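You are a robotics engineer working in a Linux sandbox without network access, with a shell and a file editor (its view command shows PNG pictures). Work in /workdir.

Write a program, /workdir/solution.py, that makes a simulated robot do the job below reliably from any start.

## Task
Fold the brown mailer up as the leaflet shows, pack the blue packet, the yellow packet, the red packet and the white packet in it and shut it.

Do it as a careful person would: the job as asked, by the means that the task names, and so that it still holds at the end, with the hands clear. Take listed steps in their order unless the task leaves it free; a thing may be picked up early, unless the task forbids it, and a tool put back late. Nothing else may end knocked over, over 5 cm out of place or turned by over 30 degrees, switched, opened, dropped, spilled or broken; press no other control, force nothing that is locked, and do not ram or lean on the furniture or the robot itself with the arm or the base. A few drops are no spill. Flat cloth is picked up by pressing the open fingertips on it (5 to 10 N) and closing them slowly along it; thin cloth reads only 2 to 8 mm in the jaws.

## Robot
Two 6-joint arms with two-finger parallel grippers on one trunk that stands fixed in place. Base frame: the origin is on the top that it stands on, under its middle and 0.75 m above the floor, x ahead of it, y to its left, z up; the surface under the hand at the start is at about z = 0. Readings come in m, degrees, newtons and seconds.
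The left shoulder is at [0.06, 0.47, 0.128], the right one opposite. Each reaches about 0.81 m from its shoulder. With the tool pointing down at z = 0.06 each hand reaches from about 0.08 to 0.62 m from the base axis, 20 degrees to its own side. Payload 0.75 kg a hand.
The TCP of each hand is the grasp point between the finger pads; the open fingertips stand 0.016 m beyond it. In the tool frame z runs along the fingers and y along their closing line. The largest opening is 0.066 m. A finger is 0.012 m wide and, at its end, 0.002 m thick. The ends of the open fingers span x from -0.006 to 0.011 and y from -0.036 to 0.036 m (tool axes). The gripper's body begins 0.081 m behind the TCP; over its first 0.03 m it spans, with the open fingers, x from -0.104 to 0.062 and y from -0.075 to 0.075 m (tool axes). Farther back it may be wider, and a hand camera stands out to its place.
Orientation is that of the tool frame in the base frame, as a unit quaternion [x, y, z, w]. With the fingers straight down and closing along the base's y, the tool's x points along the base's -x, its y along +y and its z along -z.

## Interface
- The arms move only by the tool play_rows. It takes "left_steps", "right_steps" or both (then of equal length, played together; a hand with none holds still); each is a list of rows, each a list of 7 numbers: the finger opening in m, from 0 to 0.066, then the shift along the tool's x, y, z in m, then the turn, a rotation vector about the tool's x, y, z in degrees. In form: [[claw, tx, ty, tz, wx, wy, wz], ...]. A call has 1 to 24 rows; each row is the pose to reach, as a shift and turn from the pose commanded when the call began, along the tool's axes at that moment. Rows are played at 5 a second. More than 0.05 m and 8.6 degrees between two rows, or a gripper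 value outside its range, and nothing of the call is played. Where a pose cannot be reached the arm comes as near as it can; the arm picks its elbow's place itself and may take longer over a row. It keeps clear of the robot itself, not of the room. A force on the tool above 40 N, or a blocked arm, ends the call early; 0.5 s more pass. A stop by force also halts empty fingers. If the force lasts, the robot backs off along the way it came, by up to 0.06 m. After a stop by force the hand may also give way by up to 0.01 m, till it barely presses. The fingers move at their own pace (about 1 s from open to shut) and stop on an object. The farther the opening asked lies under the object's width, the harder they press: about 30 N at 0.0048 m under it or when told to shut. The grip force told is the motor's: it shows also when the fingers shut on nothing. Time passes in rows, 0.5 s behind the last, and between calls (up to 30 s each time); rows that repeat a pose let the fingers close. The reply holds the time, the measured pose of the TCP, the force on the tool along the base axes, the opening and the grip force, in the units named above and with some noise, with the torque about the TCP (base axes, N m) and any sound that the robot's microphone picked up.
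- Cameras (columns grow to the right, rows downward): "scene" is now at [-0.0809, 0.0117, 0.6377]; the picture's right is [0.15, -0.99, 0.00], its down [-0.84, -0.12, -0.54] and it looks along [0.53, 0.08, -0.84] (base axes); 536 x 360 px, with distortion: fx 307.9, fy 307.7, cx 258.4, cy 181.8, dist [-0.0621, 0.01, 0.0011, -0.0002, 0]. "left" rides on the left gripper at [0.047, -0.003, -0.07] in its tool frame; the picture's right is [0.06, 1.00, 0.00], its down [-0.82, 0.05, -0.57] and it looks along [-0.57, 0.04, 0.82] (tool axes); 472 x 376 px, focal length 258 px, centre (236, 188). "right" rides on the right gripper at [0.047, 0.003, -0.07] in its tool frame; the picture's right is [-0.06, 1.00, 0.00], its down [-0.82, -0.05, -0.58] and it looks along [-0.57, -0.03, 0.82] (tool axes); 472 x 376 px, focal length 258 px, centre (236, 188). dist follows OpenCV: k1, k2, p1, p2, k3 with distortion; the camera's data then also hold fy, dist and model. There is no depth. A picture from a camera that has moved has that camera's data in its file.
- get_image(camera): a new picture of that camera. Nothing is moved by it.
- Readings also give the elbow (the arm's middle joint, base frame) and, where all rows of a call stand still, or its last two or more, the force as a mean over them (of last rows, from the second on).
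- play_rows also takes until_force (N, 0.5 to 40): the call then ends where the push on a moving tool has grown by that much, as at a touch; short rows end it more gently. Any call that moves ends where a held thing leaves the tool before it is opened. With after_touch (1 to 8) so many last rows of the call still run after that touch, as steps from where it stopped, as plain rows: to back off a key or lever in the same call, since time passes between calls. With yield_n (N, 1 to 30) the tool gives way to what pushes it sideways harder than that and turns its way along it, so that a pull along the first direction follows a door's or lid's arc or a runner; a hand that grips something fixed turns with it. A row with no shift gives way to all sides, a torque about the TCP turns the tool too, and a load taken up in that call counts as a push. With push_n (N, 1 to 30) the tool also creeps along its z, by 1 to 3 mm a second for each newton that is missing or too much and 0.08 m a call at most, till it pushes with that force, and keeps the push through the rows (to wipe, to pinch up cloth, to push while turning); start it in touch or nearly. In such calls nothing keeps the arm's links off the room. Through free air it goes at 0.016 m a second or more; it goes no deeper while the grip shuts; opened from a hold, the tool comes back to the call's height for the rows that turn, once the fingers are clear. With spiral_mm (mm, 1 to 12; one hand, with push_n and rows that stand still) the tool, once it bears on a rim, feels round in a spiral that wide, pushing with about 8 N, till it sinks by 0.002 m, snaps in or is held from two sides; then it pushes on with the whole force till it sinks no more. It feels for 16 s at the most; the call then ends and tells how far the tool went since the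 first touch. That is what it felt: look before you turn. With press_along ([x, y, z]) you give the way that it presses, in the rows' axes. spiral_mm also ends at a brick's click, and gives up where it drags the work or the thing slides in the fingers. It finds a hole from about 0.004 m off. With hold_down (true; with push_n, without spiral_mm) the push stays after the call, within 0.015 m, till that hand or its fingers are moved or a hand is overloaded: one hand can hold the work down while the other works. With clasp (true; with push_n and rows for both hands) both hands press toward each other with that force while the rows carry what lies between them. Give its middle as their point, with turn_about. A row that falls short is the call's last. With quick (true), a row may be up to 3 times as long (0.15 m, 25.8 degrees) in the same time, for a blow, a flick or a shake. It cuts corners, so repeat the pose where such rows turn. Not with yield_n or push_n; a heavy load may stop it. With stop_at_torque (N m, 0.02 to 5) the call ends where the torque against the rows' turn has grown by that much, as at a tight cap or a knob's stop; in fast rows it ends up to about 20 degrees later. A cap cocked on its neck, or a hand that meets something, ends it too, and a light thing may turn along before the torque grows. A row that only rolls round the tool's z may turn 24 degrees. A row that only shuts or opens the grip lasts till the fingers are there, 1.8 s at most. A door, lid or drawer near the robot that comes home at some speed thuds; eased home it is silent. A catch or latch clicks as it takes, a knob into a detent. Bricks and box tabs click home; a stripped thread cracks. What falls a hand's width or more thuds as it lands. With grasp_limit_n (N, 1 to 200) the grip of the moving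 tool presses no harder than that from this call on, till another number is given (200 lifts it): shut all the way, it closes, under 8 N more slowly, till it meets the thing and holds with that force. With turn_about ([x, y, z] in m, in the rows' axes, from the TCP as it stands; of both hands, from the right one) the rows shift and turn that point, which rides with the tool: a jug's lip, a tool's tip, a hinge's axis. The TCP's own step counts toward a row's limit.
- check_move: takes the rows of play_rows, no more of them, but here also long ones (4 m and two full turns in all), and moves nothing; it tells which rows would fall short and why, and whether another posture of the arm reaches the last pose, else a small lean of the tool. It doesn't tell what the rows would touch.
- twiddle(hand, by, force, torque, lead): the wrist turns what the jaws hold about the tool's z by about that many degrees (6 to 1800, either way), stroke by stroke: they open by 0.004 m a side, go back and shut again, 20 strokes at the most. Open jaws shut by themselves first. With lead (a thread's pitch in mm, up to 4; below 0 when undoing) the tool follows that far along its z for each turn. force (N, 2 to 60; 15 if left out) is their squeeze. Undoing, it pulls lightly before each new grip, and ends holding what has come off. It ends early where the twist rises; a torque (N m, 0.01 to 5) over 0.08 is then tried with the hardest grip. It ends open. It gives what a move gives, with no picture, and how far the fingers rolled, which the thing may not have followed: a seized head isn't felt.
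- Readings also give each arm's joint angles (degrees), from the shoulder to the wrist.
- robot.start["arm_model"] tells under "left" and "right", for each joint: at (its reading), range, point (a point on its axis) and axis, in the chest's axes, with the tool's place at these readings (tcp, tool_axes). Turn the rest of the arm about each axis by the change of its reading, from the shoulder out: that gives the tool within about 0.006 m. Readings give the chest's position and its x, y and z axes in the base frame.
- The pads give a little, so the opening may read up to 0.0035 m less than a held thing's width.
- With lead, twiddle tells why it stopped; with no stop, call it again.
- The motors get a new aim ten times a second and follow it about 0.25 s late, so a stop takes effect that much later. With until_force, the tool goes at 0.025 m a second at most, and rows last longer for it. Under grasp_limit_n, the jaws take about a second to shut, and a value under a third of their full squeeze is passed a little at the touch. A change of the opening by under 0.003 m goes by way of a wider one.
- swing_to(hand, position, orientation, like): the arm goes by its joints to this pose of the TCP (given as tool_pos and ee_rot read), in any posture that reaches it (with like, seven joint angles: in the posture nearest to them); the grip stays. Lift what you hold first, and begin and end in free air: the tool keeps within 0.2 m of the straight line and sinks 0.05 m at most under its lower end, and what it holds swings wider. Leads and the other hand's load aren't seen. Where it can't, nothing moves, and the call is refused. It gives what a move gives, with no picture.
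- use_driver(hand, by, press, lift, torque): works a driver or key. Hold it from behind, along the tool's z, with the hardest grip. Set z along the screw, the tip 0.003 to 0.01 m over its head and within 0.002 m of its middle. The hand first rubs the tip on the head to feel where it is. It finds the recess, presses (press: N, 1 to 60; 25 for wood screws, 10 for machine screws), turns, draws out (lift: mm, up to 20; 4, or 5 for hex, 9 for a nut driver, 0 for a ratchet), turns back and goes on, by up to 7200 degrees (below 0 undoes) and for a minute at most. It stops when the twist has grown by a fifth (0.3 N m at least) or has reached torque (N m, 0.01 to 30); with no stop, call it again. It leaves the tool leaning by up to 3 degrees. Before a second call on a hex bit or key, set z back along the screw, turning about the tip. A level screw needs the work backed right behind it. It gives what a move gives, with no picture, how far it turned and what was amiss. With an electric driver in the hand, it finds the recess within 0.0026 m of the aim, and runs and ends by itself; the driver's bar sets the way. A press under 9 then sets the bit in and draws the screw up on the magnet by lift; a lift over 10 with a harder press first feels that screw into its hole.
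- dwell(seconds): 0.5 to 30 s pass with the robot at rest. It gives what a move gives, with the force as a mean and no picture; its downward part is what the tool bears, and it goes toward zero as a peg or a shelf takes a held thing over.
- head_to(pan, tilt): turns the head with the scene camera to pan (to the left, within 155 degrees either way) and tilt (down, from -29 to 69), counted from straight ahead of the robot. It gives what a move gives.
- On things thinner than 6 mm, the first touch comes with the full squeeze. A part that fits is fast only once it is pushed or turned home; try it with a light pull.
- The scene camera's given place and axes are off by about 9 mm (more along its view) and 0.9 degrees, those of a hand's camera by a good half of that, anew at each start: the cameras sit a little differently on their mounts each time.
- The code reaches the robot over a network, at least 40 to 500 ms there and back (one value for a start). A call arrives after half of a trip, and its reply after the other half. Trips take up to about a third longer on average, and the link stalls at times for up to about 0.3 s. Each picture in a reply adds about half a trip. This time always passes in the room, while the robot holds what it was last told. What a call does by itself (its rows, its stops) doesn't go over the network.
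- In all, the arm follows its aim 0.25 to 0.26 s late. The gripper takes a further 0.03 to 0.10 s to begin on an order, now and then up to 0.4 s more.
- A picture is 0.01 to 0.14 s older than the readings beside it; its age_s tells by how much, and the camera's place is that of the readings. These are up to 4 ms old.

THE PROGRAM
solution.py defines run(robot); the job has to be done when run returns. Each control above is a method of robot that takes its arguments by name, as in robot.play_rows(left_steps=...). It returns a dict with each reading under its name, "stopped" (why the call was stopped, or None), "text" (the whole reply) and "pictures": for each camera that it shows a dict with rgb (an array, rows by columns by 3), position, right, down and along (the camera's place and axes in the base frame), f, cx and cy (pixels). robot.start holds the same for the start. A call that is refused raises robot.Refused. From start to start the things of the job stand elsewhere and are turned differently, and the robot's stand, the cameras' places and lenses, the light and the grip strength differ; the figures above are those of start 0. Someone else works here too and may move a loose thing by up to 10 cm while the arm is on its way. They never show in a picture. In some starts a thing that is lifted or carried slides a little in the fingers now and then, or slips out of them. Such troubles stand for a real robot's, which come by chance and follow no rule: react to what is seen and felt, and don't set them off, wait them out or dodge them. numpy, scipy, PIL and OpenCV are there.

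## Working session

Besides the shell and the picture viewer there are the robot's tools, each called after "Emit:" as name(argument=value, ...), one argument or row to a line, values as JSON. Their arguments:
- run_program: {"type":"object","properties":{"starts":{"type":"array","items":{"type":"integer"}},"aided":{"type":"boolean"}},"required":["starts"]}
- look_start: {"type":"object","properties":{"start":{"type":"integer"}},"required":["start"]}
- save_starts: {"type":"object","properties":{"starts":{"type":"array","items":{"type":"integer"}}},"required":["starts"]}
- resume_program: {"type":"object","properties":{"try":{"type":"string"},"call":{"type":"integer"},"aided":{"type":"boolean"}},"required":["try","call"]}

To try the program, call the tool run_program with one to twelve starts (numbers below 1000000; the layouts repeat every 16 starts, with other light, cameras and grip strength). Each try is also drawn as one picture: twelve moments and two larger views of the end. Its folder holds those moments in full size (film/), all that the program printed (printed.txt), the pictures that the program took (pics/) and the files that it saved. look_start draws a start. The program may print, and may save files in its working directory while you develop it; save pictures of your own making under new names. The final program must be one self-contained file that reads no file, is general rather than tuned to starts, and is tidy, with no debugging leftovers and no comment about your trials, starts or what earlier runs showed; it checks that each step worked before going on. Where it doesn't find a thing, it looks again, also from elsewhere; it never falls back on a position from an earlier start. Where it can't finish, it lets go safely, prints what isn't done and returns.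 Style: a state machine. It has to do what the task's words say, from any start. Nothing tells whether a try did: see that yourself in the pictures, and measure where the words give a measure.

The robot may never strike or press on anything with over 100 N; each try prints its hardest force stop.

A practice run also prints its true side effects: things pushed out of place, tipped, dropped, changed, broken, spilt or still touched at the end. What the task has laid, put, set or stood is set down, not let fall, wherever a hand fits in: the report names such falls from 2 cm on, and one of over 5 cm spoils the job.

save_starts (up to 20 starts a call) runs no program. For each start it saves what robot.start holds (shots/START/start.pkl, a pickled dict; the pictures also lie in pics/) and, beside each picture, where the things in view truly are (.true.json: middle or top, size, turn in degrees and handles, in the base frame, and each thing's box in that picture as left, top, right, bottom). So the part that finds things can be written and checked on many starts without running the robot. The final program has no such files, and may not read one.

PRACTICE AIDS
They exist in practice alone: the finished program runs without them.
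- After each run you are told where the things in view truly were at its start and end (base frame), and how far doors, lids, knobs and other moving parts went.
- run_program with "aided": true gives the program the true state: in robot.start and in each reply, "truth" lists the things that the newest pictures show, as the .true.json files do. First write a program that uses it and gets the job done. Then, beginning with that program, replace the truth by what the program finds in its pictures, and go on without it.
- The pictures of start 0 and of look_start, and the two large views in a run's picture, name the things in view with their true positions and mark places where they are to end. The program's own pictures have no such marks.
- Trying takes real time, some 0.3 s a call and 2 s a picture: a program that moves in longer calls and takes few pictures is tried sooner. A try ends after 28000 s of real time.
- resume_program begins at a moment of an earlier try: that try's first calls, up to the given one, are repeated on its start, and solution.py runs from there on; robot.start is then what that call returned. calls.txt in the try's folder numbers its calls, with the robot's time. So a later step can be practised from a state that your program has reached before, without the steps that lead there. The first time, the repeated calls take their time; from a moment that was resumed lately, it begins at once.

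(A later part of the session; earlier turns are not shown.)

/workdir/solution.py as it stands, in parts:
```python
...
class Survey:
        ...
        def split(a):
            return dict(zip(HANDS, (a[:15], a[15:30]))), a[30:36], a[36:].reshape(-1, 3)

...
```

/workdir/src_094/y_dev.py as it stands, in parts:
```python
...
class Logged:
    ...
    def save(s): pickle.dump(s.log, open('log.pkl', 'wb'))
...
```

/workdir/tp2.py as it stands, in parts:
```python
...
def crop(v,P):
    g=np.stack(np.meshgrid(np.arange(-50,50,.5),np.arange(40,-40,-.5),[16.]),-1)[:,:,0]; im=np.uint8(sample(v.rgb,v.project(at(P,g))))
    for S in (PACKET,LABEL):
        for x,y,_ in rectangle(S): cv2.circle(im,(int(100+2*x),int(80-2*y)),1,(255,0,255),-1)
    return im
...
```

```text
truly, parts that move: brown mailer left lid wing turns from 90 (shut) to 0 (open) degrees: 0 at the start, 0 to 172 on the way, 91.8 at the end; brown mailer left back ear turns from 90 (shut) to 0 (open) degrees: 0 at the start, -1.2 to 171.9 on the way, 89.6 at the end; brown mailer lid turns from 90 (shut) to 0 (open) degrees: -0 at the start, -2.4 to 90.8 on the way, 90.8 at the end; brown mailer back wall turns from 90 (shut) to 0 (open) degrees: -0 at the start, -0.5 to 140.6 on the way, 91.2 at the end; brown mailer tuck flap turns from 90 (shut) to 0 (open) degrees: 0 at the start, -1.8 to 117.6 on the way, 88.7 at the end; brown mailer left outer wall turns from 90 (shut) to 0 (open) degrees: -0 at the start, -0 to 90.4 on the way, 89.6 at the end; brown mailer left wall top turns from 90 (shut) to 0 (open) degrees: 0 at the start, 0 to 96.7 on the way, 90.2 at the end; brown mailer left inner wall turns from 90 (shut) to 0 (open) degrees: 0 at the start, 0 to 110.4 on the way, 89.1 at the end
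spread blank: the yellow packet was not gripped
fold tuck flap: stopped in row 7 (right hand): the force on the tool passed its limit at 42 N (the readings are from after the stop); the commanded pose is now the measured one
The mailer is folded, packed and shut.

start 5046: the program ran to its end; ended at 1339 s after 526 calls; force stops 0; side effects: none; picture: runs/095_start5046/film.png
truly, at the start (base frame, m): brown mailer middle [0.096, 0.266, 0.002], turned -92.0 degrees; blue packet middle [0.499, 0.289, 0.008], turned 32.0 degrees; brown mailer inside top [0.1, 0.266, 0.003], turned -92.0 degrees; yellow packet middle [0.257, 0.033, 0.008], turned -13.0 degrees; red packet middle [0.455, 0.384, 0.008], turned -107.0 degrees; white packet middle [0.227, -0.085, 0.008], turned -3.0 degrees; leaflet middle [0.494, -0.56, 0.133], turned -90.0 degrees; large grey hook middle [0.301, -0.376, 0.005], turned -10.0 degrees; brown mailer left lid wing middle [0.297, 0.379, 0.002], turned to 0.0 degrees (shut 90.0, open 0.0); brown mailer left back ear middle [0.198, 0.397, 0.002], turned to 0.0 degrees (shut 90.0, open 0.0); white neck cover middle [0.275, -0.26, 0.007], turned -78.0 degrees; brown mailer lid middle [0.29, 0.258, 0.002], turned to -0.0 degrees (shut 90.0, open 0.0); brown mailer back wall middle [0.194, 0.262, 0.002], turned to -0.0 degrees (shut 90.0, open 0.0); black grip pad middle [0.195, -0.305, 0.004], turned -105.0 degrees; brown mailer left outer wall middle [0.102, 0.406, 0.002], turned to 0.0 degrees (shut 90.0, open 0.0); white hanger frame middle [0.157, -0.56, 0.01], turned -90.0 degrees
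truly, at the end (base frame, m): white neck cover middle [0.275, -0.26, 0.007], turned -78.0 degrees; wide steel spring middle [0.2, -0.235, 0.01], turned -70.0 degrees; black grip pad middle [0.195, -0.305, 0.004], turned -105.0 degrees; large grey hook middle [0.301, -0.376, 0.005], turned -10.0 degrees; white hanger lever middle [0.094, -0.216, 0.004], turned -85.0 degrees; brown mailer right wall top middle [0.216, -0.026, 0.065], turned to 90.4 degrees (shut 90.0, open 0.0); blue hanger jaw middle [0.074, -0.293, 0.012], turned -96.0 degrees; brown mailer left wall top middle [0.226, 0.185, 0.065], turned to 90.0 degrees (shut 90.0, open 0.0); brown mailer right outer wall middle [0.216, -0.029, 0.033], turned to 89.6 degrees (shut 90.0, open 0.0); brown mailer right inner wall middle [0.216, -0.022, 0.033], turned to 88.9 degrees (shut 90.0, open 0.0); teal dryer arm middle [0.475, 0.548, 0.008], turned -173.0 degrees; brown mailer left outer wall middle [0.226, 0.188, 0.033], turned to 89.6 degrees (shut 90.0, open 0.0); brown mailer left inner wall middle [0.226, 0.181, 0.034], turned to 89.4 degrees (shut 90.0, open 0.0); brown mailer left lid wing middle [0.225, 0.176, 0.039], turned to 92.1 degrees (shut 90.0, open 0.0); leaflet middle [0.5, -0.043, 0.133], turned -88.0 degrees; grey end stop middle [0.02, -0.39, 0.007], turned -100.0 degrees
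truly, parts that move: brown mailer left lid wing turns from 90 (shut) to 0 (open) degrees: 0 at the start, 0 to 172 on the way, 92.1 at the end; brown mailer left back ear turns from 90 (shut) to 0 (open) degrees: 0 at the start, -1.1 to 168.1 on the way, 89.6 at the end; brown mailer lid turns from 90 (shut) to 0 (open) degrees: -0 at the start, -1.9 to 90.8 on the way, 90.8 at the end; brown mailer back wall turns from 90 (shut) to 0 (open) degrees: -0 at the start, -3.7 to 140.6 on the way, 91.2 at the end; brown mailer left outer wall turns from 90 (shut) to 0 (open) degrees: 0 at the start, 0 to 90.4 on the way, 89.6 at the end; brown mailer tuck flap turns from 90 (shut) to 0 (open) degrees: -0 at the start, -2.8 to 117.7 on the way, 88.7 at the end; brown mailer right lid wing turns from 90 (shut) to 0 (open) degrees: 0 at the start, -3.2 to 172 on the way, 90 at the end; brown mailer right back ear turns from 90 (shut) to 0 (open) degrees: 0 at the start, -33.1 to 164.5 on the way, 89.6 at the end
The mailer is folded, packed and shut.

start 5063: the program ran to its end; ended at 1328 s after 536 calls; force stops 0; side effects: none; picture: runs/095_start5063/film.png
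truly, at the start (base frame, m): brown mailer middle [0.171, 0.279, 0.002], turned -70.0 degrees; blue packet middle [0.4, 0.167, 0.008], turned -12.0 degrees; brown mailer inside top [0.175, 0.28, 0.003], turned -70.0 degrees; yellow packet middle [0.346, -0.116, 0.008], turned 27.0 degrees; red packet middle [0.531, 0.369, 0.008], turned -47.0 degrees; white packet middle [0.111, -0.073, 0.008], turned 41.0 degrees; brown mailer right inner wall middle [0.242, 0.082, 0.002], turned to 0.0 degrees (shut 90.0, open 0.0); brown mailer right wall top middle [0.23, 0.114, 0.002], turned to 0.0 degrees (shut 90.0, open 0.0); brown mailer right outer wall middle [0.218, 0.147, 0.002], turned to 0.0 degrees (shut 90.0, open 0.0); brown mailer right back ear middle [0.308, 0.184, 0.002], turned to 0.0 degrees (shut 90.0, open 0.0); brown mailer left lid wing middle [0.316, 0.458, 0.002], turned to 0.0 degrees (shut 90.0, open 0.0); brown mailer right front ear middle [0.126, 0.119, 0.002], turned to -0.0 degrees (shut 90.0, open 0.0); brown mailer left back ear middle [0.217, 0.438, 0.002], turned to 0.0 degrees (shut 90.0, open 0.0); leaflet middle [0.543, -0.112, 0.133], turned -88.0 degrees; brown mailer lid middle [0.355, 0.344, 0.002], turned to -0.0 degrees (shut 90.0, open 0.0); brown mailer back wall middle [0.264, 0.312, 0.002], turned to -0.0 degrees (shut 90.0, open 0.0)
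truly, at the end (base frame, m): white neck cover middle [0.275, -0.26, 0.007], turned -78.0 degrees; wide steel spring middle [0.2, -0.235, 0.01], turned -70.0 degrees; black grip pad middle [0.195, -0.305, 0.004], turned -105.0 degrees; large grey hook middle [0.301, -0.376, 0.005], turned -10.0 degrees; brown mailer right wall top middle [0.234, -0.023, 0.064], turned to 93.6 degrees (shut 90.0, open 0.0); white hanger lever middle [0.094, -0.216, 0.004], turned -85.0 degrees; blue hanger jaw middle [0.074, -0.293, 0.012], turned -96.0 degrees; brown mailer right outer wall middle [0.234, -0.027, 0.033], turned to 89.6 degrees (shut 90.0, open 0.0); brown mailer left wall top middle [0.249, 0.187, 0.065], turned to 90.5 degrees (shut 90.0, open 0.0); teal dryer arm middle [0.475, 0.548, 0.008], turned -173.0 degrees; brown mailer right inner wall middle [0.234, -0.019, 0.033], turned to 85.8 degrees (shut 90.0, open 0.0); brown mailer left outer wall middle [0.249, 0.19, 0.033], turned to 89.6 degrees (shut 90.0, open 0.0); brown mailer left inner wall middle [0.249, 0.183, 0.033], turned to 88.9 degrees (shut 90.0, open 0.0); brown mailer left lid wing middle [0.248, 0.178, 0.039], turned to 90.4 degrees (shut 90.0, open 0.0); leaflet middle [0.543, -0.112, 0.133], turned -88.0 degrees; grey end stop middle [0.02, -0.39, 0.007], turned -100.0 degrees
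truly, parts that move: brown mailer right inner wall turns from 90 (shut) to 0 (open) degrees: 0 at the start, 0 to 109.9 on the way, 85.8 at the end; brown mailer right wall top turns from 90 (shut) to 0 (open) degrees: 0 at the start, 0 to 94.1 on the way, 93.6 at the end; brown mailer right outer wall turns from 90 (shut) to 0 (open) degrees: 0 at the start, 0 to 90.4 on the way, 89.6 at the end; brown mailer right back ear turns from 90 (shut) to 0 (open) degrees: 0 at the start, -32.2 to 166.5 on the way, 89.6 at the end; brown mailer left lid wing turns from 90 (shut) to 0 (open) degrees: 0 at the start, 0 to 172 on the way, 90.4 at the end; brown mailer right front ear turns from 90 (shut) to 0 (open) degrees: -0 at the start, -36.1 to 170.9 on the way, 89.6 at the end; brown mailer left back ear turns from 90 (shut) to 0 (open) degrees: 0 at the start, 0 to 172 on the way, 89.6 at the end; brown mailer lid turns from 90 (shut) to 0 (open) degrees: -0 at the start, -2.5 to 90.8 on the way, 90.8 at the end
The mailer is folded, packed and shut.

start 6008: the program ran to its end; ended at 1498 s after 579 calls; force stops 0; side effects: none; picture: runs/095_start6008/film.png
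truly, at the start (base frame, m): brown mailer middle [0.185, 0.199, 0.002], turned 97.0 degrees; blue packet middle [0.505, 0.399, 0.008], turned -85.0 degrees; brown mailer inside top [0.181, 0.198, 0.003], turned 97.0 degrees; yellow packet middle [0.167, -0.12, 0.008], turned 136.0 degrees; red packet middle [0.362, 0.032, 0.008], turned 59.0 degrees; white packet middle [0.31, -0.111, 0.008], turned 47.0 degrees; leaflet middle [0.518, -0.096, 0.133], turned -88.0 degrees; brown mailer left front ear middle [0.298, 0.077, 0.002], turned to -0.0 degrees (shut 90.0, open 0.0); brown mailer left inner wall middle [0.211, -0.009, 0.002], turned to 0.0 degrees (shut 90.0, open 0.0); brown mailer left wall top middle [0.207, 0.025, 0.002], turned to 0.0 degrees (shut 90.0, open 0.0); brown mailer left outer wall middle [0.203, 0.06, 0.002], turned to 0.0 degrees (shut 90.0, open 0.0); teal dryer arm middle [0.475, 0.548, 0.008], turned -173.0 degrees; white neck cover middle [0.275, -0.26, 0.007], turned -78.0 degrees; brown mailer right front ear middle [0.264, 0.345, 0.002], turned to -0.0 degrees (shut 90.0, open 0.0); wide steel spring middle [0.2, -0.235, 0.01], turned -70.0 degrees; brown mailer front wall middle [0.282, 0.211, 0.002], turned to 0.0 degrees (shut 90.0, open 0.0)
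truly, at the end (base frame, m): white neck cover middle [0.275, -0.26, 0.007], turned -78.0 degrees; wide steel spring middle [0.2, -0.235, 0.01], turned -70.0 degrees; black grip pad middle [0.195, -0.305, 0.004], turned -105.0 degrees; large grey hook middle [0.301, -0.376, 0.005], turned -10.0 degrees; brown mailer right wall top middle [0.23, -0.026, 0.064], turned to 93.3 degrees (shut 90.0, open 0.0); white hanger lever middle [0.094, -0.216, 0.004], turned -85.0 degrees; blue hanger jaw middle [0.074, -0.293, 0.012], turned -96.0 degrees; brown mailer right outer wall middle [0.23, -0.029, 0.033], turned to 89.6 degrees (shut 90.0, open 0.0); brown mailer left wall top middle [0.24, 0.184, 0.065], turned to 89.8 degrees (shut 90.0, open 0.0); brown mailer right inner wall middle [0.231, -0.022, 0.033], turned to 86.0 degrees (shut 90.0, open 0.0); brown mailer right lid wing middle [0.23, -0.017, 0.039], turned to 90.5 degrees (shut 90.0, open 0.0); teal dryer arm middle [0.475, 0.548, 0.008], turned -173.0 degrees; brown mailer left outer wall middle [0.24, 0.188, 0.033], turned to 89.6 degrees (shut 90.0, open 0.0); brown mailer left inner wall middle [0.24, 0.18, 0.034], turned to 89.6 degrees (shut 90.0, open 0.0); brown mailer left lid wing middle [0.239, 0.176, 0.039], turned to 90.2 degrees (shut 90.0, open 0.0); leaflet middle [0.518, -0.096, 0.133], turned -88.0 degrees
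truly, parts that move: brown mailer left front ear turns from 90 (shut) to 0 (open) degrees: -0 at the start, -20.3 to 169.4 on the way, 89.5 at the end; brown mailer left inner wall turns from 90 (shut) to 0 (open) degrees: 0 at the start, 0 to 109.3 on the way, 89.6 at the end; brown mailer left wall top turns from 90 (shut) to 0 (open) degrees: 0 at the start, 0 to 96.2 on the way, 89.8 at the end; brown mailer left outer wall turns from 90 (shut) to 0 (open) degrees: 0 at the start, 0 to 90.4 on the way, 89.6 at the end; brown mailer right front ear turns from 90 (shut) to 0 (open) degrees: -0 at the start, -36.6 to 168.6 on the way, 89.5 at the end; brown mailer front wall turns from 90 (shut) to 0 (open) degrees: 0 at the start, 0 to 144.4 on the way, 85.3 at the end; brown mailer right inner wall turns from 90 (shut) to 0 (open) degrees: 0 at the start, 0 to 110.1 on the way, 86 at the end; brown mailer right wall top turns from 90 (shut) to 0 (open) degrees: 0 at the start, 0 to 93.7 on the way, 93.3 at the end
The mailer is folded, packed and shut.

start 6026: the program ran to its end; ended at 1470 s after 600 calls; force stops 0; side effects: none; picture: runs/095_start6026/film.png
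truly, at the start (base frame, m): brown mailer middle [0.07, 0.288, 0.002], turned -78.0 degrees; blue packet middle [0.463, 0.284, 0.008], turned 138.0 degrees; brown mailer inside top [0.074, 0.289, 0.003], turned -78.0 degrees; yellow packet middle [0.101, -0.052, 0.008], turned -168.0 degrees; red packet middle [0.348, -0.103, 0.008], turned 82.0 degrees; white packet middle [0.489, 0.156, 0.008], turned 58.0 degrees; leaflet middle [0.494, -0.56, 0.133], turned -90.0 degrees; large grey hook middle [0.301, -0.376, 0.005], turned -10.0 degrees; brown mailer tuck flap middle [0.351, 0.348, 0.002], turned to -0.0 degrees (shut 90.0, open 0.0); brown mailer lid middle [0.26, 0.329, 0.002], turned to 0.0 degrees (shut 90.0, open 0.0); brown mailer left lid wing middle [0.236, 0.447, 0.002], turned to 0.0 degrees (shut 90.0, open 0.0); brown mailer right lid wing middle [0.287, 0.211, 0.002], turned to 0.0 degrees (shut 90.0, open 0.0); brown mailer back wall middle [0.166, 0.309, 0.002], turned to -0.0 degrees (shut 90.0, open 0.0); white neck cover middle [0.275, -0.26, 0.007], turned -78.0 degrees; black grip pad middle [0.195, -0.305, 0.004], turned -105.0 degrees; white hanger frame middle [0.157, -0.56, 0.01], turned -90.0 degrees
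truly, at the end (base frame, m): white neck cover middle [0.275, -0.26, 0.007], turned -78.0 degrees; wide steel spring middle [0.2, -0.235, 0.01], turned -70.0 degrees; black grip pad middle [0.195, -0.305, 0.004], turned -105.0 degrees; large grey hook middle [0.301, -0.376, 0.005], turned -10.0 degrees; brown mailer right wall top middle [0.23, -0.023, 0.065], turned to 87.1 degrees (shut 90.0, open 0.0); white hanger lever middle [0.094, -0.216, 0.004], turned -85.0 degrees; blue hanger jaw middle [0.074, -0.293, 0.012], turned -96.0 degrees; brown mailer right outer wall middle [0.23, -0.026, 0.033], turned to 89.6 degrees (shut 90.0, open 0.0); brown mailer left wall top middle [0.233, 0.187, 0.064], turned to 91.7 degrees (shut 90.0, open 0.0); brown mailer right inner wall middle [0.23, -0.019, 0.034], turned to 92.2 degrees (shut 90.0, open 0.0); teal dryer arm middle [0.475, 0.548, 0.008], turned -173.0 degrees; brown mailer left outer wall middle [0.233, 0.191, 0.033], turned to 89.6 degrees (shut 90.0, open 0.0); brown mailer left inner wall middle [0.233, 0.184, 0.033], turned to 87.6 degrees (shut 90.0, open 0.0); brown mailer left lid wing middle [0.233, 0.179, 0.039], turned to 89.7 degrees (shut 90.0, open 0.0); leaflet middle [0.538, -0.119, 0.133], turned -90.0 degrees; brown mailer lid middle [0.232, 0.082, 0.062], turned to 90.8 degrees (shut 90.0, open 0.0)
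truly, parts that move: brown mailer tuck flap turns from 90 (shut) to 0 (open) degrees: -0 at the start, -2.4 to 117.2 on the way, 88.7 at the end; brown mailer lid turns from 90 (shut) to 0 (open) degrees: 0 at the start, -2.3 to 90.8 on the way, 90.8 at the end; brown mailer left lid wing turns from 90 (shut) to 0 (open) degrees: 0 at the start, 0 to 172 on the way, 89.7 at the end; brown mailer right lid wing turns from 90 (shut) to 0 (open) degrees: 0 at the start, 0 to 172 on the way, 90.6 at the end; brown mailer back wall turns from 90 (shut) to 0 (open) degrees: -0 at the start, -0.5 to 140.5 on the way, 91.2 at the end; brown mailer left back ear turns from 90 (shut) to 0 (open) degrees: 0 at the start, 0 to 171.1 on the way, 89.6 at the end; brown mailer right back ear turns from 90 (shut) to 0 (open) degrees: 0 at the start, -32 to 168.7 on the way, 89.6 at the end; brown mailer right wall top turns from 90 (shut) to 0 (open) degrees: 0 at the start, 0 to 98 on the way, 87.1 at the end
clear work area: the yellow packet was not gripped
The mailer is folded, packed and shut.

start 6044: the program ran to its end; ended at 1538 s after 606 calls; force stops 0; side effects: none; picture: runs/095_start6044/film.png
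truly, at the start (base frame, m): brown mailer middle [0.095, 0.289, 0.002], turned -89.0 degrees; blue packet middle [0.264, -0.009, 0.008], turned 107.0 degrees; brown mailer inside top [0.099, 0.289, 0.003], turned -89.0 degrees; yellow packet middle [0.076, -0.089, 0.008], turned 78.0 degrees; red packet middle [0.592, 0.239, 0.008], turned 103.0 degrees; white packet middle [0.323, 0.087, 0.008], turned 14.0 degrees; leaflet middle [0.494, -0.56, 0.133], turned -90.0 degrees; large grey hook middle [0.301, -0.376, 0.005], turned -10.0 degrees; brown mailer left lid wing middle [0.288, 0.415, 0.002], turned to 0.0 degrees (shut 90.0, open 0.0); white neck cover middle [0.275, -0.26, 0.007], turned -78.0 degrees; brown mailer tuck flap middle [0.382, 0.297, 0.002], turned to -0.0 degrees (shut 90.0, open 0.0); black grip pad middle [0.195, -0.305, 0.004], turned -105.0 degrees; white hanger frame middle [0.157, -0.56, 0.01], turned -90.0 degrees; brown mailer lid middle [0.29, 0.294, 0.002], turned to -0.0 degrees (shut 90.0, open 0.0); teal dryer arm middle [0.475, 0.548, 0.008], turned -173.0 degrees; small grey hook middle [0.28, -0.708, 0.006], turned 10.0 degrees
truly, at the end (base frame, m): white neck cover middle [0.275, -0.26, 0.007], turned -78.0 degrees; wide steel spring middle [0.2, -0.235, 0.01], turned -70.0 degrees; black grip pad middle [0.195, -0.305, 0.004], turned -105.0 degrees; large grey hook middle [0.301, -0.376, 0.005], turned -10.0 degrees; brown mailer right wall top middle [0.231, -0.019, 0.064], turned to 94.0 degrees (shut 90.0, open 0.0); white hanger lever middle [0.094, -0.216, 0.004], turned -85.0 degrees; brown mailer left wall top middle [0.248, 0.191, 0.065], turned to 89.4 degrees (shut 90.0, open 0.0); blue hanger jaw middle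 [0.074, -0.293, 0.012], turned -96.0 degrees; brown mailer right outer wall middle [0.231, -0.022, 0.033], turned to 89.6 degrees (shut 90.0, open 0.0); teal dryer arm middle [0.475, 0.548, 0.008], turned -173.0 degrees; brown mailer right inner wall middle [0.232, -0.015, 0.033], turned to 85.3 degrees (shut 90.0, open 0.0); brown mailer right lid wing middle [0.231, -0.01, 0.039], turned to 90.4 degrees (shut 90.0, open 0.0); brown mailer left outer wall middle [0.248, 0.194, 0.033], turned to 89.6 degrees (shut 90.0, open 0.0); brown mailer left inner wall middle [0.247, 0.187, 0.034], turned to 90.0 degrees (shut 90.0, open 0.0); brown mailer left lid wing middle [0.247, 0.183, 0.039], turned to 90.7 degrees (shut 90.0, open 0.0); leaflet middle [0.533, -0.094, 0.133], turned -87.0 degrees
truly, parts that move: brown mailer left lid wing turns from 90 (shut) to 0 (open) degrees: 0 at the start, 0 to 172 on the way, 90.7 at the end; brown mailer tuck flap turns from 90 (shut) to 0 (open) degrees: -0 at the start, -2.3 to 116.3 on the way, 88.7 at the end; brown mailer lid turns from 90 (shut) to 0 (open) degrees: -0 at the start, -2.6 to 90.8 on the way, 90.8 at the end; brown mailer left back ear turns from 90 (shut) to 0 (open) degrees: 0 at the start, -1.1 to 170.6 on the way, 89.6 at the end; brown mailer back wall turns from 90 (shut) to 0 (open) degrees: -0 at the start, -0.1 to 140 on the way, 91.2 at the end; brown mailer left outer wall turns from 90 (shut) to 0 (open) degrees: 0 at the start, 0 to 90.4 on the way, 89.6 at the end; brown mailer right lid wing turns from 90 (shut) to 0 (open) degrees: 0 at the start, 0 to 172 on the way, 90.4 at the end; brown mailer right back ear turns from 90 (shut) to 0 (open) degrees: 0 at the start, -32.2 to 166.2 on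 the way, 89.6 at the end
clear work area: the yellow packet was not gripped
fold right wing: a wing of the lid does not stay folded
The mailer is folded, packed and shut.

start 6063: the program ran to its end; ended at 1317 s after 527 calls; force stops 0; side effects: none; picture: runs/095_start6063/film.png
truly, at the start (base frame, m): brown mailer middle [0.113, 0.271, 0.002], turned -114.0 degrees; blue packet middle [0.507, 0.444, 0.008], turned 68.0 degrees; brown mailer inside top [0.117, 0.269, 0.003], turned -114.0 degrees; yellow packet middle [0.285, -0.062, 0.008], turned 77.0 degrees; red packet middle [0.463, 0.311, 0.008], turned 150.0 degrees; white packet middle [0.357, 0.074, 0.011], turned -104.0 degrees; brown mailer right lid wing middle [0.242, 0.08, 0.002], turned to 0.0 degrees (shut 90.0, open 0.0); leaflet middle [0.525, -0.052, 0.133], turned -92.0 degrees; brown mailer tuck flap middle [0.375, 0.152, 0.002], turned to -0.0 degrees (shut 90.0, open 0.0); brown mailer right back ear middle [0.146, 0.108, 0.002], turned to 0.0 degrees (shut 90.0, open 0.0); brown mailer left back ear middle [0.257, 0.354, 0.002], turned to 0.0 degrees (shut 90.0, open 0.0); brown mailer lid middle [0.291, 0.191, 0.002], turned to -0.0 degrees (shut 90.0, open 0.0); wide steel spring middle [0.2, -0.185, 0.01], turned -70.0 degrees; brown mailer left inner wall middle [0.2, 0.462, 0.002], turned to 0.0 degrees (shut 90.0, open 0.0); brown mailer left lid wing middle [0.342, 0.3, 0.002], turned to 0.0 degrees (shut 90.0, open 0.0); white neck cover middle [0.275, -0.21, 0.007], turned -78.0 degrees
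truly, at the end (base frame, m): white neck cover middle [0.275, -0.21, 0.007], turned -78.0 degrees; wide steel spring middle [0.2, -0.185, 0.01], turned -70.0 degrees; black grip pad middle [0.195, -0.255, 0.004], turned -105.0 degrees; large grey hook middle [0.301, -0.326, 0.005], turned -10.0 degrees; brown mailer right wall top middle [0.233, -0.028, 0.065], turned to 87.3 degrees (shut 90.0, open 0.0); blue hanger jaw middle [0.074, -0.243, 0.012], turned -96.0 degrees; white hanger lever middle [0.094, -0.166, 0.004], turned -85.0 degrees; brown mailer right outer wall middle [0.233, -0.031, 0.033], turned to 89.6 degrees (shut 90.0, open 0.0); brown mailer left wall top middle [0.238, 0.183, 0.065], turned to 89.2 degrees (shut 90.0, open 0.0); brown mailer right inner wall middle [0.233, -0.024, 0.034], turned to 92.1 degrees (shut 90.0, open 0.0); brown mailer right front ear middle [0.193, -0.027, 0.034], turned to 89.5 degrees (shut 90.0, open 0.0); brown mailer left outer wall middle [0.238, 0.186, 0.033], turned to 89.6 degrees (shut 90.0, open 0.0); brown mailer left inner wall middle [0.238, 0.179, 0.034], turned to 90.1 degrees (shut 90.0, open 0.0); brown mailer left lid wing middle [0.237, 0.175, 0.039], turned to 90.1 degrees (shut 90.0, open 0.0); teal dryer arm middle [0.475, 0.598, 0.008], turned -173.0 degrees; grey end stop middle [0.02, -0.34, 0.007], turned -100.0 degrees
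truly, parts that move: brown mailer right lid wing turns from 90 (shut) to 0 (open) degrees: 0 at the start, 0 to 172 on the way, 90.3 at the end; brown mailer tuck flap turns from 90 (shut) to 0 (open) degrees: -0 at the start, -1.8 to 117.1 on the way, 88.7 at the end; brown mailer right back ear turns from 90 (shut) to 0 (open) degrees: 0 at the start, -33.7 to 167.4 on the way, 89.6 at the end; brown mailer left back ear turns from 90 (shut) to 0 (open) degrees: 0 at the start, -1.1 to 169.5 on the way, 89.6 at the end; brown mailer lid turns from 90 (shut) to 0 (open) degrees: -0 at the start, -2.1 to 90.8 on the way, 90.8 at the end; brown mailer left inner wall turns from 90 (shut) to 0 (open) degrees: 0 at the start, 0 to 109.7 on the way, 90.1 at the end; brown mailer left lid wing turns from 90 (shut) to 0 (open) degrees: 0 at the start, 0 to 172 on the way, 90.1 at the end; brown mailer left wall top turns from 90 (shut) to 0 (open) degrees: 0 at the start, 0 to 97.1 on the way, 89.2 at the end
The mailer is folded, packed and shut.
```

```bash
cd /workdir; cp solution.py solution_095.py; cp -r src src_095; ls runs/095_start5012/pics | grep png | tail -24 | tr '\n' ' '; echo; ls runs/095_start6044/pics | grep png | tail -20| tr '\n' ' '; cat > strip.py <<'E'
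import sys,glob
from PIL import Image,ImageDraw
r,a,b=sys.argv[1],int(sys.argv[2]),int(sys.argv[3])
fs=[f for f in sorted(glob.glob(f'runs/{r}/pics/*.png')) if a<=int(f.split('/')[-1][:3])<=b]
W,H=360,285; n=4
im=Image.new('RGB',(W*n,H*((len(fs)+n-1)//n)))
for i,f in enumerate(fs):
    p=Image.open(f)
    if 'scene' in f: p=p.crop((180,50,420,240))
    im.paste(p.resize((W,H),Image.LANCZOS),(W*(i%n),H*(i//n))); ImageDraw.Draw(im).text((W*(i%n)+3,H*(i//n)+3),f.split('/')[-1],fill='yellow')
im.save('v/strip.png')
E

```

```text
536_scene.png 537_scene.png 541_scene.png 559_left.png 562_left.png 564_scene.png 568_scene.png 577_left.png 580_left.png 582_scene.png 586_scene.png 595_left.png 598_left.png 600_scene.png 604_scene.png 613_left.png 616_left.png 618_scene.png 622_scene.png 631_left.png 634_left.png 636_scene.png 640_scene.png 649_left.png 
530_scene.png 532_scene.png 535_left.png 548_scene.png 549_scene.png 550_scene.png 553_scene.png 564_scene.png 565_scene.png 568_scene.png 580_scene.png 590_scene.png 593_scene.png 604_scene.png 605_scene.png 608_scene.png 619_scene.png 620_scene.png 624_scene.png 642_left.png 
```

```bash
cd /workdir; python3 strip.py 095_start5012 505 568
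```

```text
(no output)
```

View /workdir/v/strip.png

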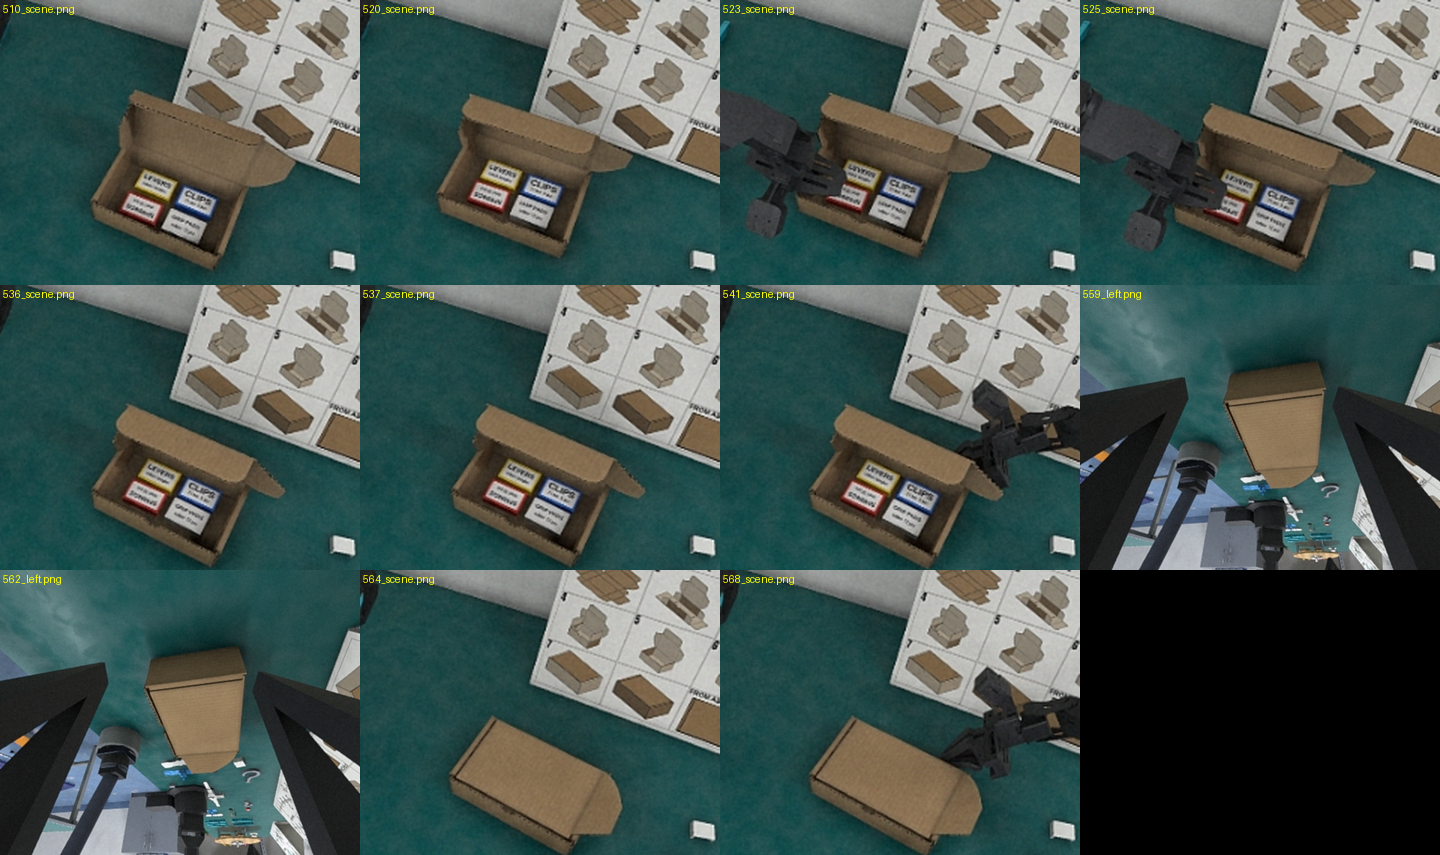

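```bash
cd /workdir; python3 strip.py 095_start6044 568 620; cp v/strip.png v/s1.png;  ls runs/095_start5029/pics | grep png | tail -12| tr '\n' ' '; python3 strip.py 095_start5029 520 570; python3 -c "
from PIL import Image
a,b=Image.open('v/s1.png'),Image.open('v/strip.png'); im=Image.new('RGB',(a.width,a.height+b.height)); im.paste(a,(0,0)); im.paste(b,(0,a.height)); im.resize((im.width*3//4,im.height*3//4)).save('v/strip.png')"; cat src/y_dev.py; cat seg.sh
```

```text
519_scene.png 520_scene.png 523_scene.png 535_scene.png 544_scene.png 545_scene.png 548_scene.png 550_scene.png 561_scene.png 562_scene.png 566_scene.png 584_left.png 

import pickle, sys, os, traceback
np.set_printoptions(suppress=True, precision=1, linewidth=200)
class Logged:
    def __init__(s, robot):
        s._r = robot; s.start = s.last = robot.start; s.Refused = robot.Refused; s.log = [('start', {}, robot.start)]; s.said = s.extra = 0
        s.queue = []
    def __getattr__(s, n):
        def f(**kw):
            r = s.replayed(n) if s.queue else getattr(s._r, n)(**kw); s.log.append((n, kw, r)); s.last = r
            if r.get('stopped'): print('STOP', len(s.log) - 1, r['stopped'])
            for w in ('out of reach', 'click', 'thud'):
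                if w in r['text'] and n != 'check_move' and s.said < 8: s.said += w == 'out of reach'; print('TEXT', len(s.log) - 1, [l[:200] for l in r['text'].split('\n') if w in l])
            return r
        return f
    def replayed(s, n): m, kw, r = s.queue.pop(0); assert m == n, (m, n); s.queue or (print('LIVE'), s._r.get_image(camera='scene')); return r
    def save(s): pickle.dump(s.log, open('log.pkl', 'wb'))
SHOWN = {}
TRUE = {}
def true_angles(r):
    o = {}; T = r.get('truth', []); M = [t for t in T if t['name'] == 'brown mailer']
    for t in T:
        if M and t['name'].endswith(' ear'):
            ax = np.array(t['axis']); end = 1 if 'back' in t['name'] else -1; ax *= -end * (1 if 'right' in t['name'] else -1)
            o['bw' if end > 0 else 'fw'] = round(heading((end * ax @ rot(Z, M[0]['yaw'])[:3, 1], ax[2])))
    for t in T:
        if 'now' in t and 'mailer' in t['name']: o[''.join(w[0] for w in t['name'].split()[2:])] = t['now']
    return o
def angles(r):
    o = ['M%d,%d,%d/%d/%d' % (*[round(1000 * c) for c in t['centre']], t['yaw'], t['tilt']) for t in r.get('truth', []) if t['name'] == 'brown mailer']
    if o == SHOWN.get('M'): o = []
    elif o: SHOWN['M'] = list(o)
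    for k, v in sorted(true_angles(r).items()):
        if abs(v - SHOWN.get(k, 0)) > 0.9: SHOWN[k] = v; o.append('%s=%.0f' % (k, v))
    return ' '.join(o)
def show(rig, tag, *arms):
    print(len(rig.robot.log) - 1, tag, *['%s e%.0f,%.0f,%.0f F%.0f,%.0f,%.0f w%.1f' % (a.hand[0], *a.tip - a.goal[:3, 3], *a.force, a.width) for a in arms], angles(rig.robot.last))
import inspect, time
STATES = 'find_things spread_blank clear_work_area raise_back_wall raise_front_wall fold_ears roll_right_wall roll_left_wall pack fold_left_wing fold_tuck_flap fold_right_wing shut_lid'.split()
class Halt(Exception): pass
def short(n): return {'front': 'fw', 'back': 'bw', 'lid': 'l', 'flap': 'tf'}[n] if isinstance(n, str) else ' rl'[n[1]] + {'front ear': 'fe', 'back ear': 'be', 'outer': 'ow', 'top': 'wt', 'inner': 'iw', 'wing': 'lw'}[n[0]]
def xyz(T): return np.r_[T[:2, 3], heading(T[:3, 0])]
def true_thing(robot, name):
    for n, kw, r in robot.log[::-1]:
        for t in r.get('truth', []):
            if t['name'] == name: return flat(1000 * t['centre'][0], 1000 * t['centre'][1], t['yaw'])
class P(pickle.Pickler):
    def persistent_id(s, o): return 'r' if isinstance(o, Logged) else o.__name__ if isinstance(o, type) and globals().get(o.__name__) is o and o.__name__ not in ('Counter',) else None
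class U(pickle.Unpickler):
    def persistent_load(s, i): return s.robot if i == 'r' else globals()[i]
def instrument(L, until):
    play, look = Rig.play, Mailer.look
    def play2(rig, paths, *a, **k):
        try: play(rig, paths, *a, **k)
        finally:
            f = sys._getframe(1); names = []
            while f and len(names) < 4: names.append(f.f_code.co_name); f = f.f_back
            names = [n for n in names if n != 'move']; show(rig, ' .' + '<'.join(names[:2] if names[0] in ('travel', 'withdraw', '__init__', 'carry', 'hover') else names[:1]), *paths)
    def look2(m, *a, **k):
        try: return look(m, *a, **k)
        finally:
            T, A = true_thing(L, "brown mailer"), {k: v for n, kw, r in L.log for k, v in true_angles(r).items()}
            print(len(L.log) - 1, 'LOOK', sys._getframe(1).f_code.co_name, 'q%d' % getattr(m, 'quality', 0), '%d,%d,%d' % tuple(xyz(m.box)), '' if T is None else 'err %.1f,%.1f,%.1f' % tuple(wrap(xyz(m.box) - xyz(T))),
                  *['%s=%.0f' % (short(n), v) + ('(%.0f)' % A[short(n)] if short(n) in A else '') for n, v in m.angles.items() if (abs(v - A.get(short(n), v)) > (2 if n in ('back', 'lid') else 7) if A else abs(v) > 5 and n not in m.fixed)])
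    insp = Mailer.inspect
    def insp2(m, view, expected):
        insp(m, view, expected); A = {k: v for n, kw, r in L.log for k, v in true_angles(r).items()}
        print(len(L.log) - 1, 'INSPECT', *['%s=%.0f(%.0f)' % (short(n), m.angles[n], A.get(short(n), -1)) for n in expected])
    lid = Mailer.inspect_lid
    def lid2(m, view): lid(m, view); print(len(L.log) - 1, 'INSPECT lid', m.angles['lid'])
    Mailer.inspect_lid = lid2
    Rig.play, Mailer.look, Mailer.inspect = play2, look2, insp2
    for name in STATES:
        def wrapped(job, name=name, f=getattr(Job, name), count=Counter()):
            call = len(L.log) - 1 + L.extra; count[name] += 1; tag = name + (str(count[name]) if count[name] > 1 else '')
            P(open(tag + '.st', 'wb')).dump((job, call)); SHOWN.clear(); print(len(L.log) - 1, 'STATE', tag, 'call', call, angles(L.last))
            if name == until: raise Halt
            return f(job)
        wrapped.__name__ = name; setattr(Job, name, wrapped)
def run(robot):
    L = Logged(robot); sys.stdout = open('out.txt', 'w', buffering=1); instrument(L, UNTIL)
    try:
        if RESUME:
            u = U(open('/workdir/runs/' + RESUME + '.st', 'rb')); u.robot = L; job, call = u.load()
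            old = pickle.load(open('/workdir/runs/' + RESUME.split('/')[0] + '/log.pkl', 'rb')); L.log = old[:call + 1]; L.last = L.log[-1][2]; L.queue = old[call + 1:UPTO + 1]
            if not hasattr(job.rig, 'gains'): job.packed = {}; job.rig.gains = {(v.arm.hand if v.arm else 'scene'): CARD_COLOUR / np.median(sample(v.picture['rgb'], m.pixels - 6 * m.normals), 0) for v, _, m in job.survey.sightings}
            job.find_things = getattr(job, RESUME.split('/')[1].rstrip('0123456789'))
        else: job = Job(L)
        main(job) if 'main' in globals() else job.run()
    except Halt: pass
    except Exception as e: print('EXC', repr(e), [(f.name, f.lineno) for f in traceback.extract_tb(e.__traceback__)][1:])
    finally:
        SHOWN.clear(); B = true_thing(L, 'brown mailer')
        print('END', angles(L.last), *['%s %d,%d,%d' % (c[0], *xyz(inv(B) @ true_thing(L, c + ' packet'))) for c in COLOURS if B is not None and true_thing(L, c + ' packet') is not None]); L.save()
Arm.squeeze = 200
RESUME = UNTIL = None; UPTO = 0
#!/bin/bash
# seg.sh RUN FROM TO : lines of out.txt with call numbers in the range
awk -v a=$2 -v b=$3 '{ if ($1 ~ /^[0-9]+$/) n=$1; if (n>=a && n<=b) print }' runs/$1/out.txt | cut -c1-${4:-150}
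```

View /workdir/v/strip.png

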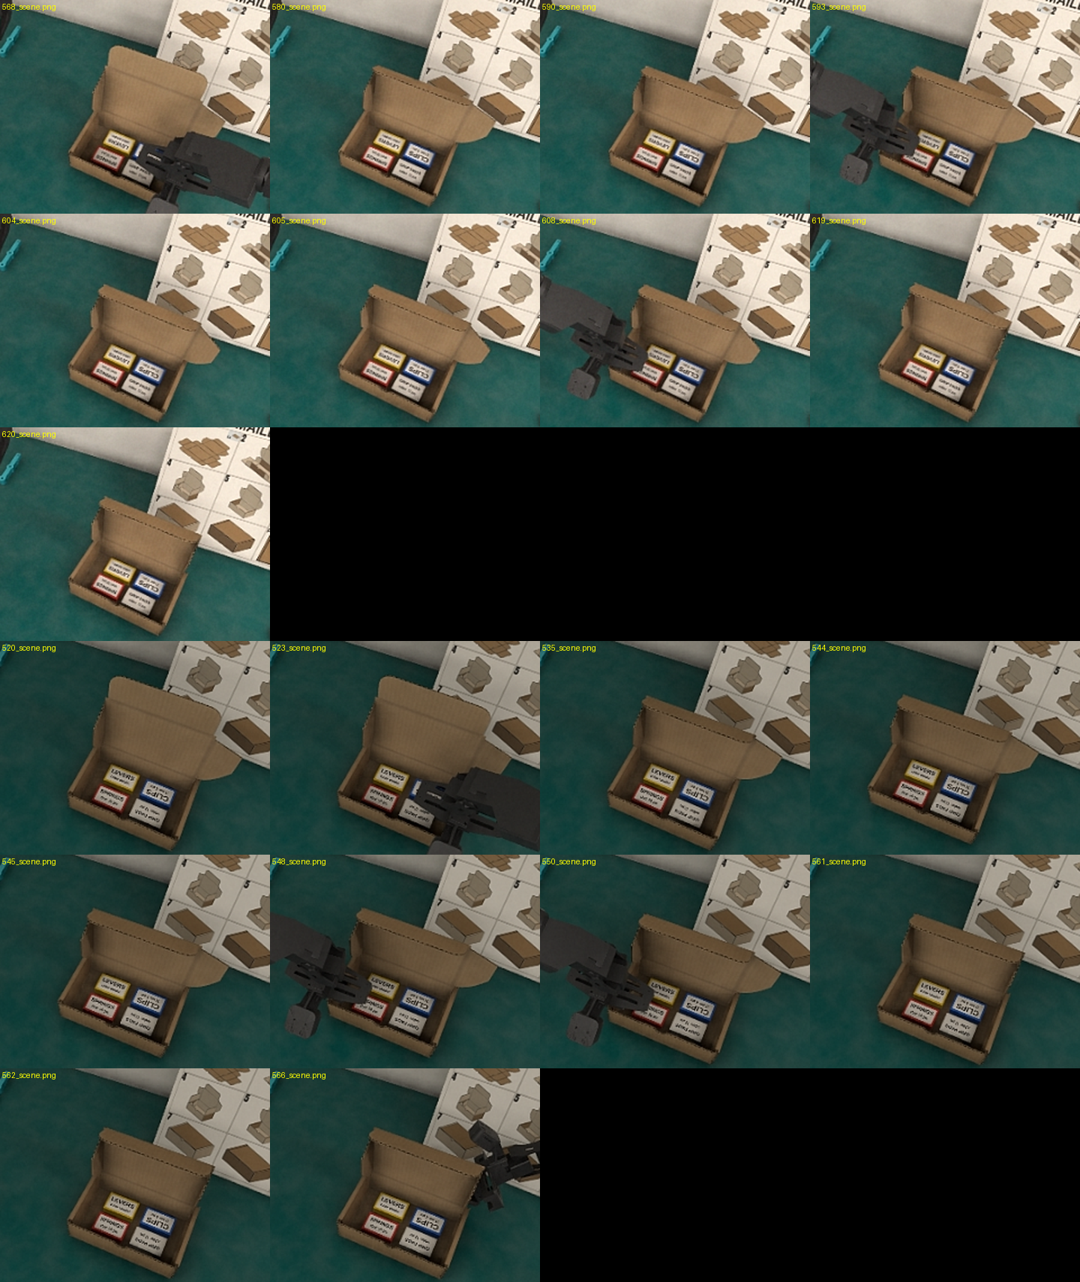

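```bash
cd /workdir; cat runs/095_start5012/pics/510_scene.json | head -c 700; echo; cat dev.py | head -40; for s in 130 131 133; do grep -A14 "LOOK fold_tuck_flap" runs/091_start$s/out.txt | cut -c1-140; done | head -50
```

```text
{"position": [-0.0939, 0.0309, 0.6405], "right": [0.4228, -0.9062, 0.0], "down": [-0.785, -0.3662, -0.4997], "along": [0.4528, 0.2113, -0.8662], "f": 279.6, "cx": 258.4, "cy": 181.8, "fy": 279.4, "dist": [-0.0621, 0.01, 0.0011, -0.0002, 0], "model": "radial", "age_s": 0.132}
import glob,pickle
exec(''.join(open(f).read() for f in sorted(glob.glob('/workdir/src/[a-x]*.py'))))
np.set_printoptions(suppress=True,precision=1,linewidth=200)
def load(r): return pickle.load(open(sorted(glob.glob(f'/workdir/runs/{r}*'))[0]+'/log.pkl','rb'))
def shot(i): return pickle.load(open(f'/workdir/shots/{i}/start.pkl','rb'))
class Fake:
    def __init__(s,start): s.start=start
class U(pickle.Unpickler):
    def persistent_load(s,i): return None if i=='r' else globals()[i]
def state(p): return U(open(f'/workdir/runs/{p}.st','rb')).load()[0]
def xyz(T): return np.r_[T[:2,3],heading(T[:3,0])]
def views(run,job,first=0):
    o={}; rig=job.rig; G={(v.arm.hand if v.arm else 'scene'):CARD_COLOUR/np.median(sample(v.picture['rgb'],m.pixels-6*m.normals),0) for v,_,m in job.survey.sightings}
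    for k,(n,kw,r) in enumerate(load(run)):
        if 'left_tool_pos' in r: rig.take(r)
        if n=='get_image' and k>=first:
            c=kw['camera']; p=dict(r['pictures'][c],name=c,gain=G[c]); o[k]=View(p,camera_frame(p)@frame(rig.head_error[:3],rig.head_error[3:])) if c=='scene' else View(p,rig.arms[c].camera); o[k].truth=r.get('truth',[]); o[k].name=c
    return o
def truth_upto(run,k):
    g={}; s=open('/workdir/src/y_dev.py').read(); exec(s[s.index('def true_angles'):s.index('def angles')]+s[s.index('def short'):s.index('def xyz')],globals())
    return {a:b for n,kw,r in load(run)[:k+1] for a,b in true_angles(r).items()}
def draw(v,box,angles,names=None,scale=1):
    im=cv2.resize(np.uint8(v.rgb),None,fx=scale,fy=scale); F=panel_frames(box,angles)
    for n,p in PANELS.items():
        if names is None or n in names: cv2.polylines(im,[np.int32((v.project(at(F[n],[(x,y,1.5) for x,y in p.outline]))+.5)*scale)],True,(255,0,0),1)
    return im
def shot_view(i,c='scene'):
    p=dict(shot(i)['pictures'][c],name=c,gain=np.ones(3)); v=View(p,camera_frame(p)); m=match_outline(v,find_blank(v))
    p['gain']=CARD_COLOUR/np.median(sample(p['rgb'],m.pixels-6*m.normals),0); return View(p,camera_frame(p))
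484 LOOK fold_tuck_flap q0 235,86,-90 err -2.3,-1.7,-0.4 tf=47(58)
485  .travel<hover r e-2,0,1 F-4,-14,-2 w24.5 
486  .hover<seat_side r e-1,1,1 F2,2,5 w24.5 
487  .seat_side r e-1,-0,1 F1,1,-7 w24.5 M239,87,2/-91/0 riw=89 rwt=90
488  .travel<hover r e-0,1,0 F-6,-14,-1 w24.5 
489  .hover<seat_side r e-1,-0,-2 F3,4,4 w24.5 
490  .seat_side r e-1,1,0 F1,3,-7 w24.5 
491  .retire r e-2,3,0 F4,12,-0 w24.5 
492  .travel<retire r e-1,1,1 F-1,1,-7 w24.5 
493  .travel<retire r e2,-1,1 F-0,1,-6 w24.5 
493 STATE fold_right_wing call 493 M239,87,2/-91/0 llw=90 lwt=90 rwt=91
494 LOOK recheck q0 236,85,-90 err -2.9,-1.1,0.4 tf=51(58)
495  .travel<__init__ l e1,-0,0 F-2,8,-2 w36.3 bw=85 fw=85 lbe=90 lfe=90 liw=89 low=90 tf=58
496  .__init__<hold_side l e0,3,-1 F-1,2,3 w8.6 M238,89,2/-91/0 liw=90 riw=89
497 LOOK bring q0 235,87,-90 err -2.4,-1.8,0.2 tf=51(58)
483 LOOK fold_tuck_flap q0 240,84,-92 err -4.8,1.0,-0.1 liw=95(88)
484  .travel<hover r e-3,1,-2 F-5,-13,-2 w24.0 
485  .hover<seat_side r e-2,1,-1 F1,2,5 w24.0 
486  .seat_side r e-3,2,1 F1,2,-6 w24.0 riw=89 rwt=90
487  .travel<hover r e-1,2,0 F-3,-12,0 w24.0 
488  .hover<seat_side r e-2,1,-2 F1,3,4 w24.0 
489  .seat_side r e-2,1,2 F1,3,-6 w24.0 M245,83,2/-92/0 riw=87 rwt=92
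490  .retire r e1,1,-0 F5,11,-1 w24.0 
491  .travel<retire r e1,1,-0 F0,2,-8 w24.0 
492  .travel<retire r e2,1,-0 F1,1,-6 w24.0 
492 STATE fold_right_wing call 492 M245,83,2/-92/0 llw=90 lwt=92 rwt=92
493 LOOK recheck q0 240,85,-92 err -4.9,2.0,-0.1 rwt=85(92) riw=95(87) liw=95(88)
494  .travel<__init__ l e0,-0,1 F-2,8,0 w35.7 bw=86 fw=85 lbe=90 lfe=90 liw=88 low=90 tf=58
495  .__init__<hold_side l e0,2,-1 F-2,4,4 w8.6 M244,86,2/-93/0 liw=89 riw=87
496 LOOK bring q0 239,86,-92 err -4.2,0.9,0.7 rwt=85(92) riw=95(87)
```

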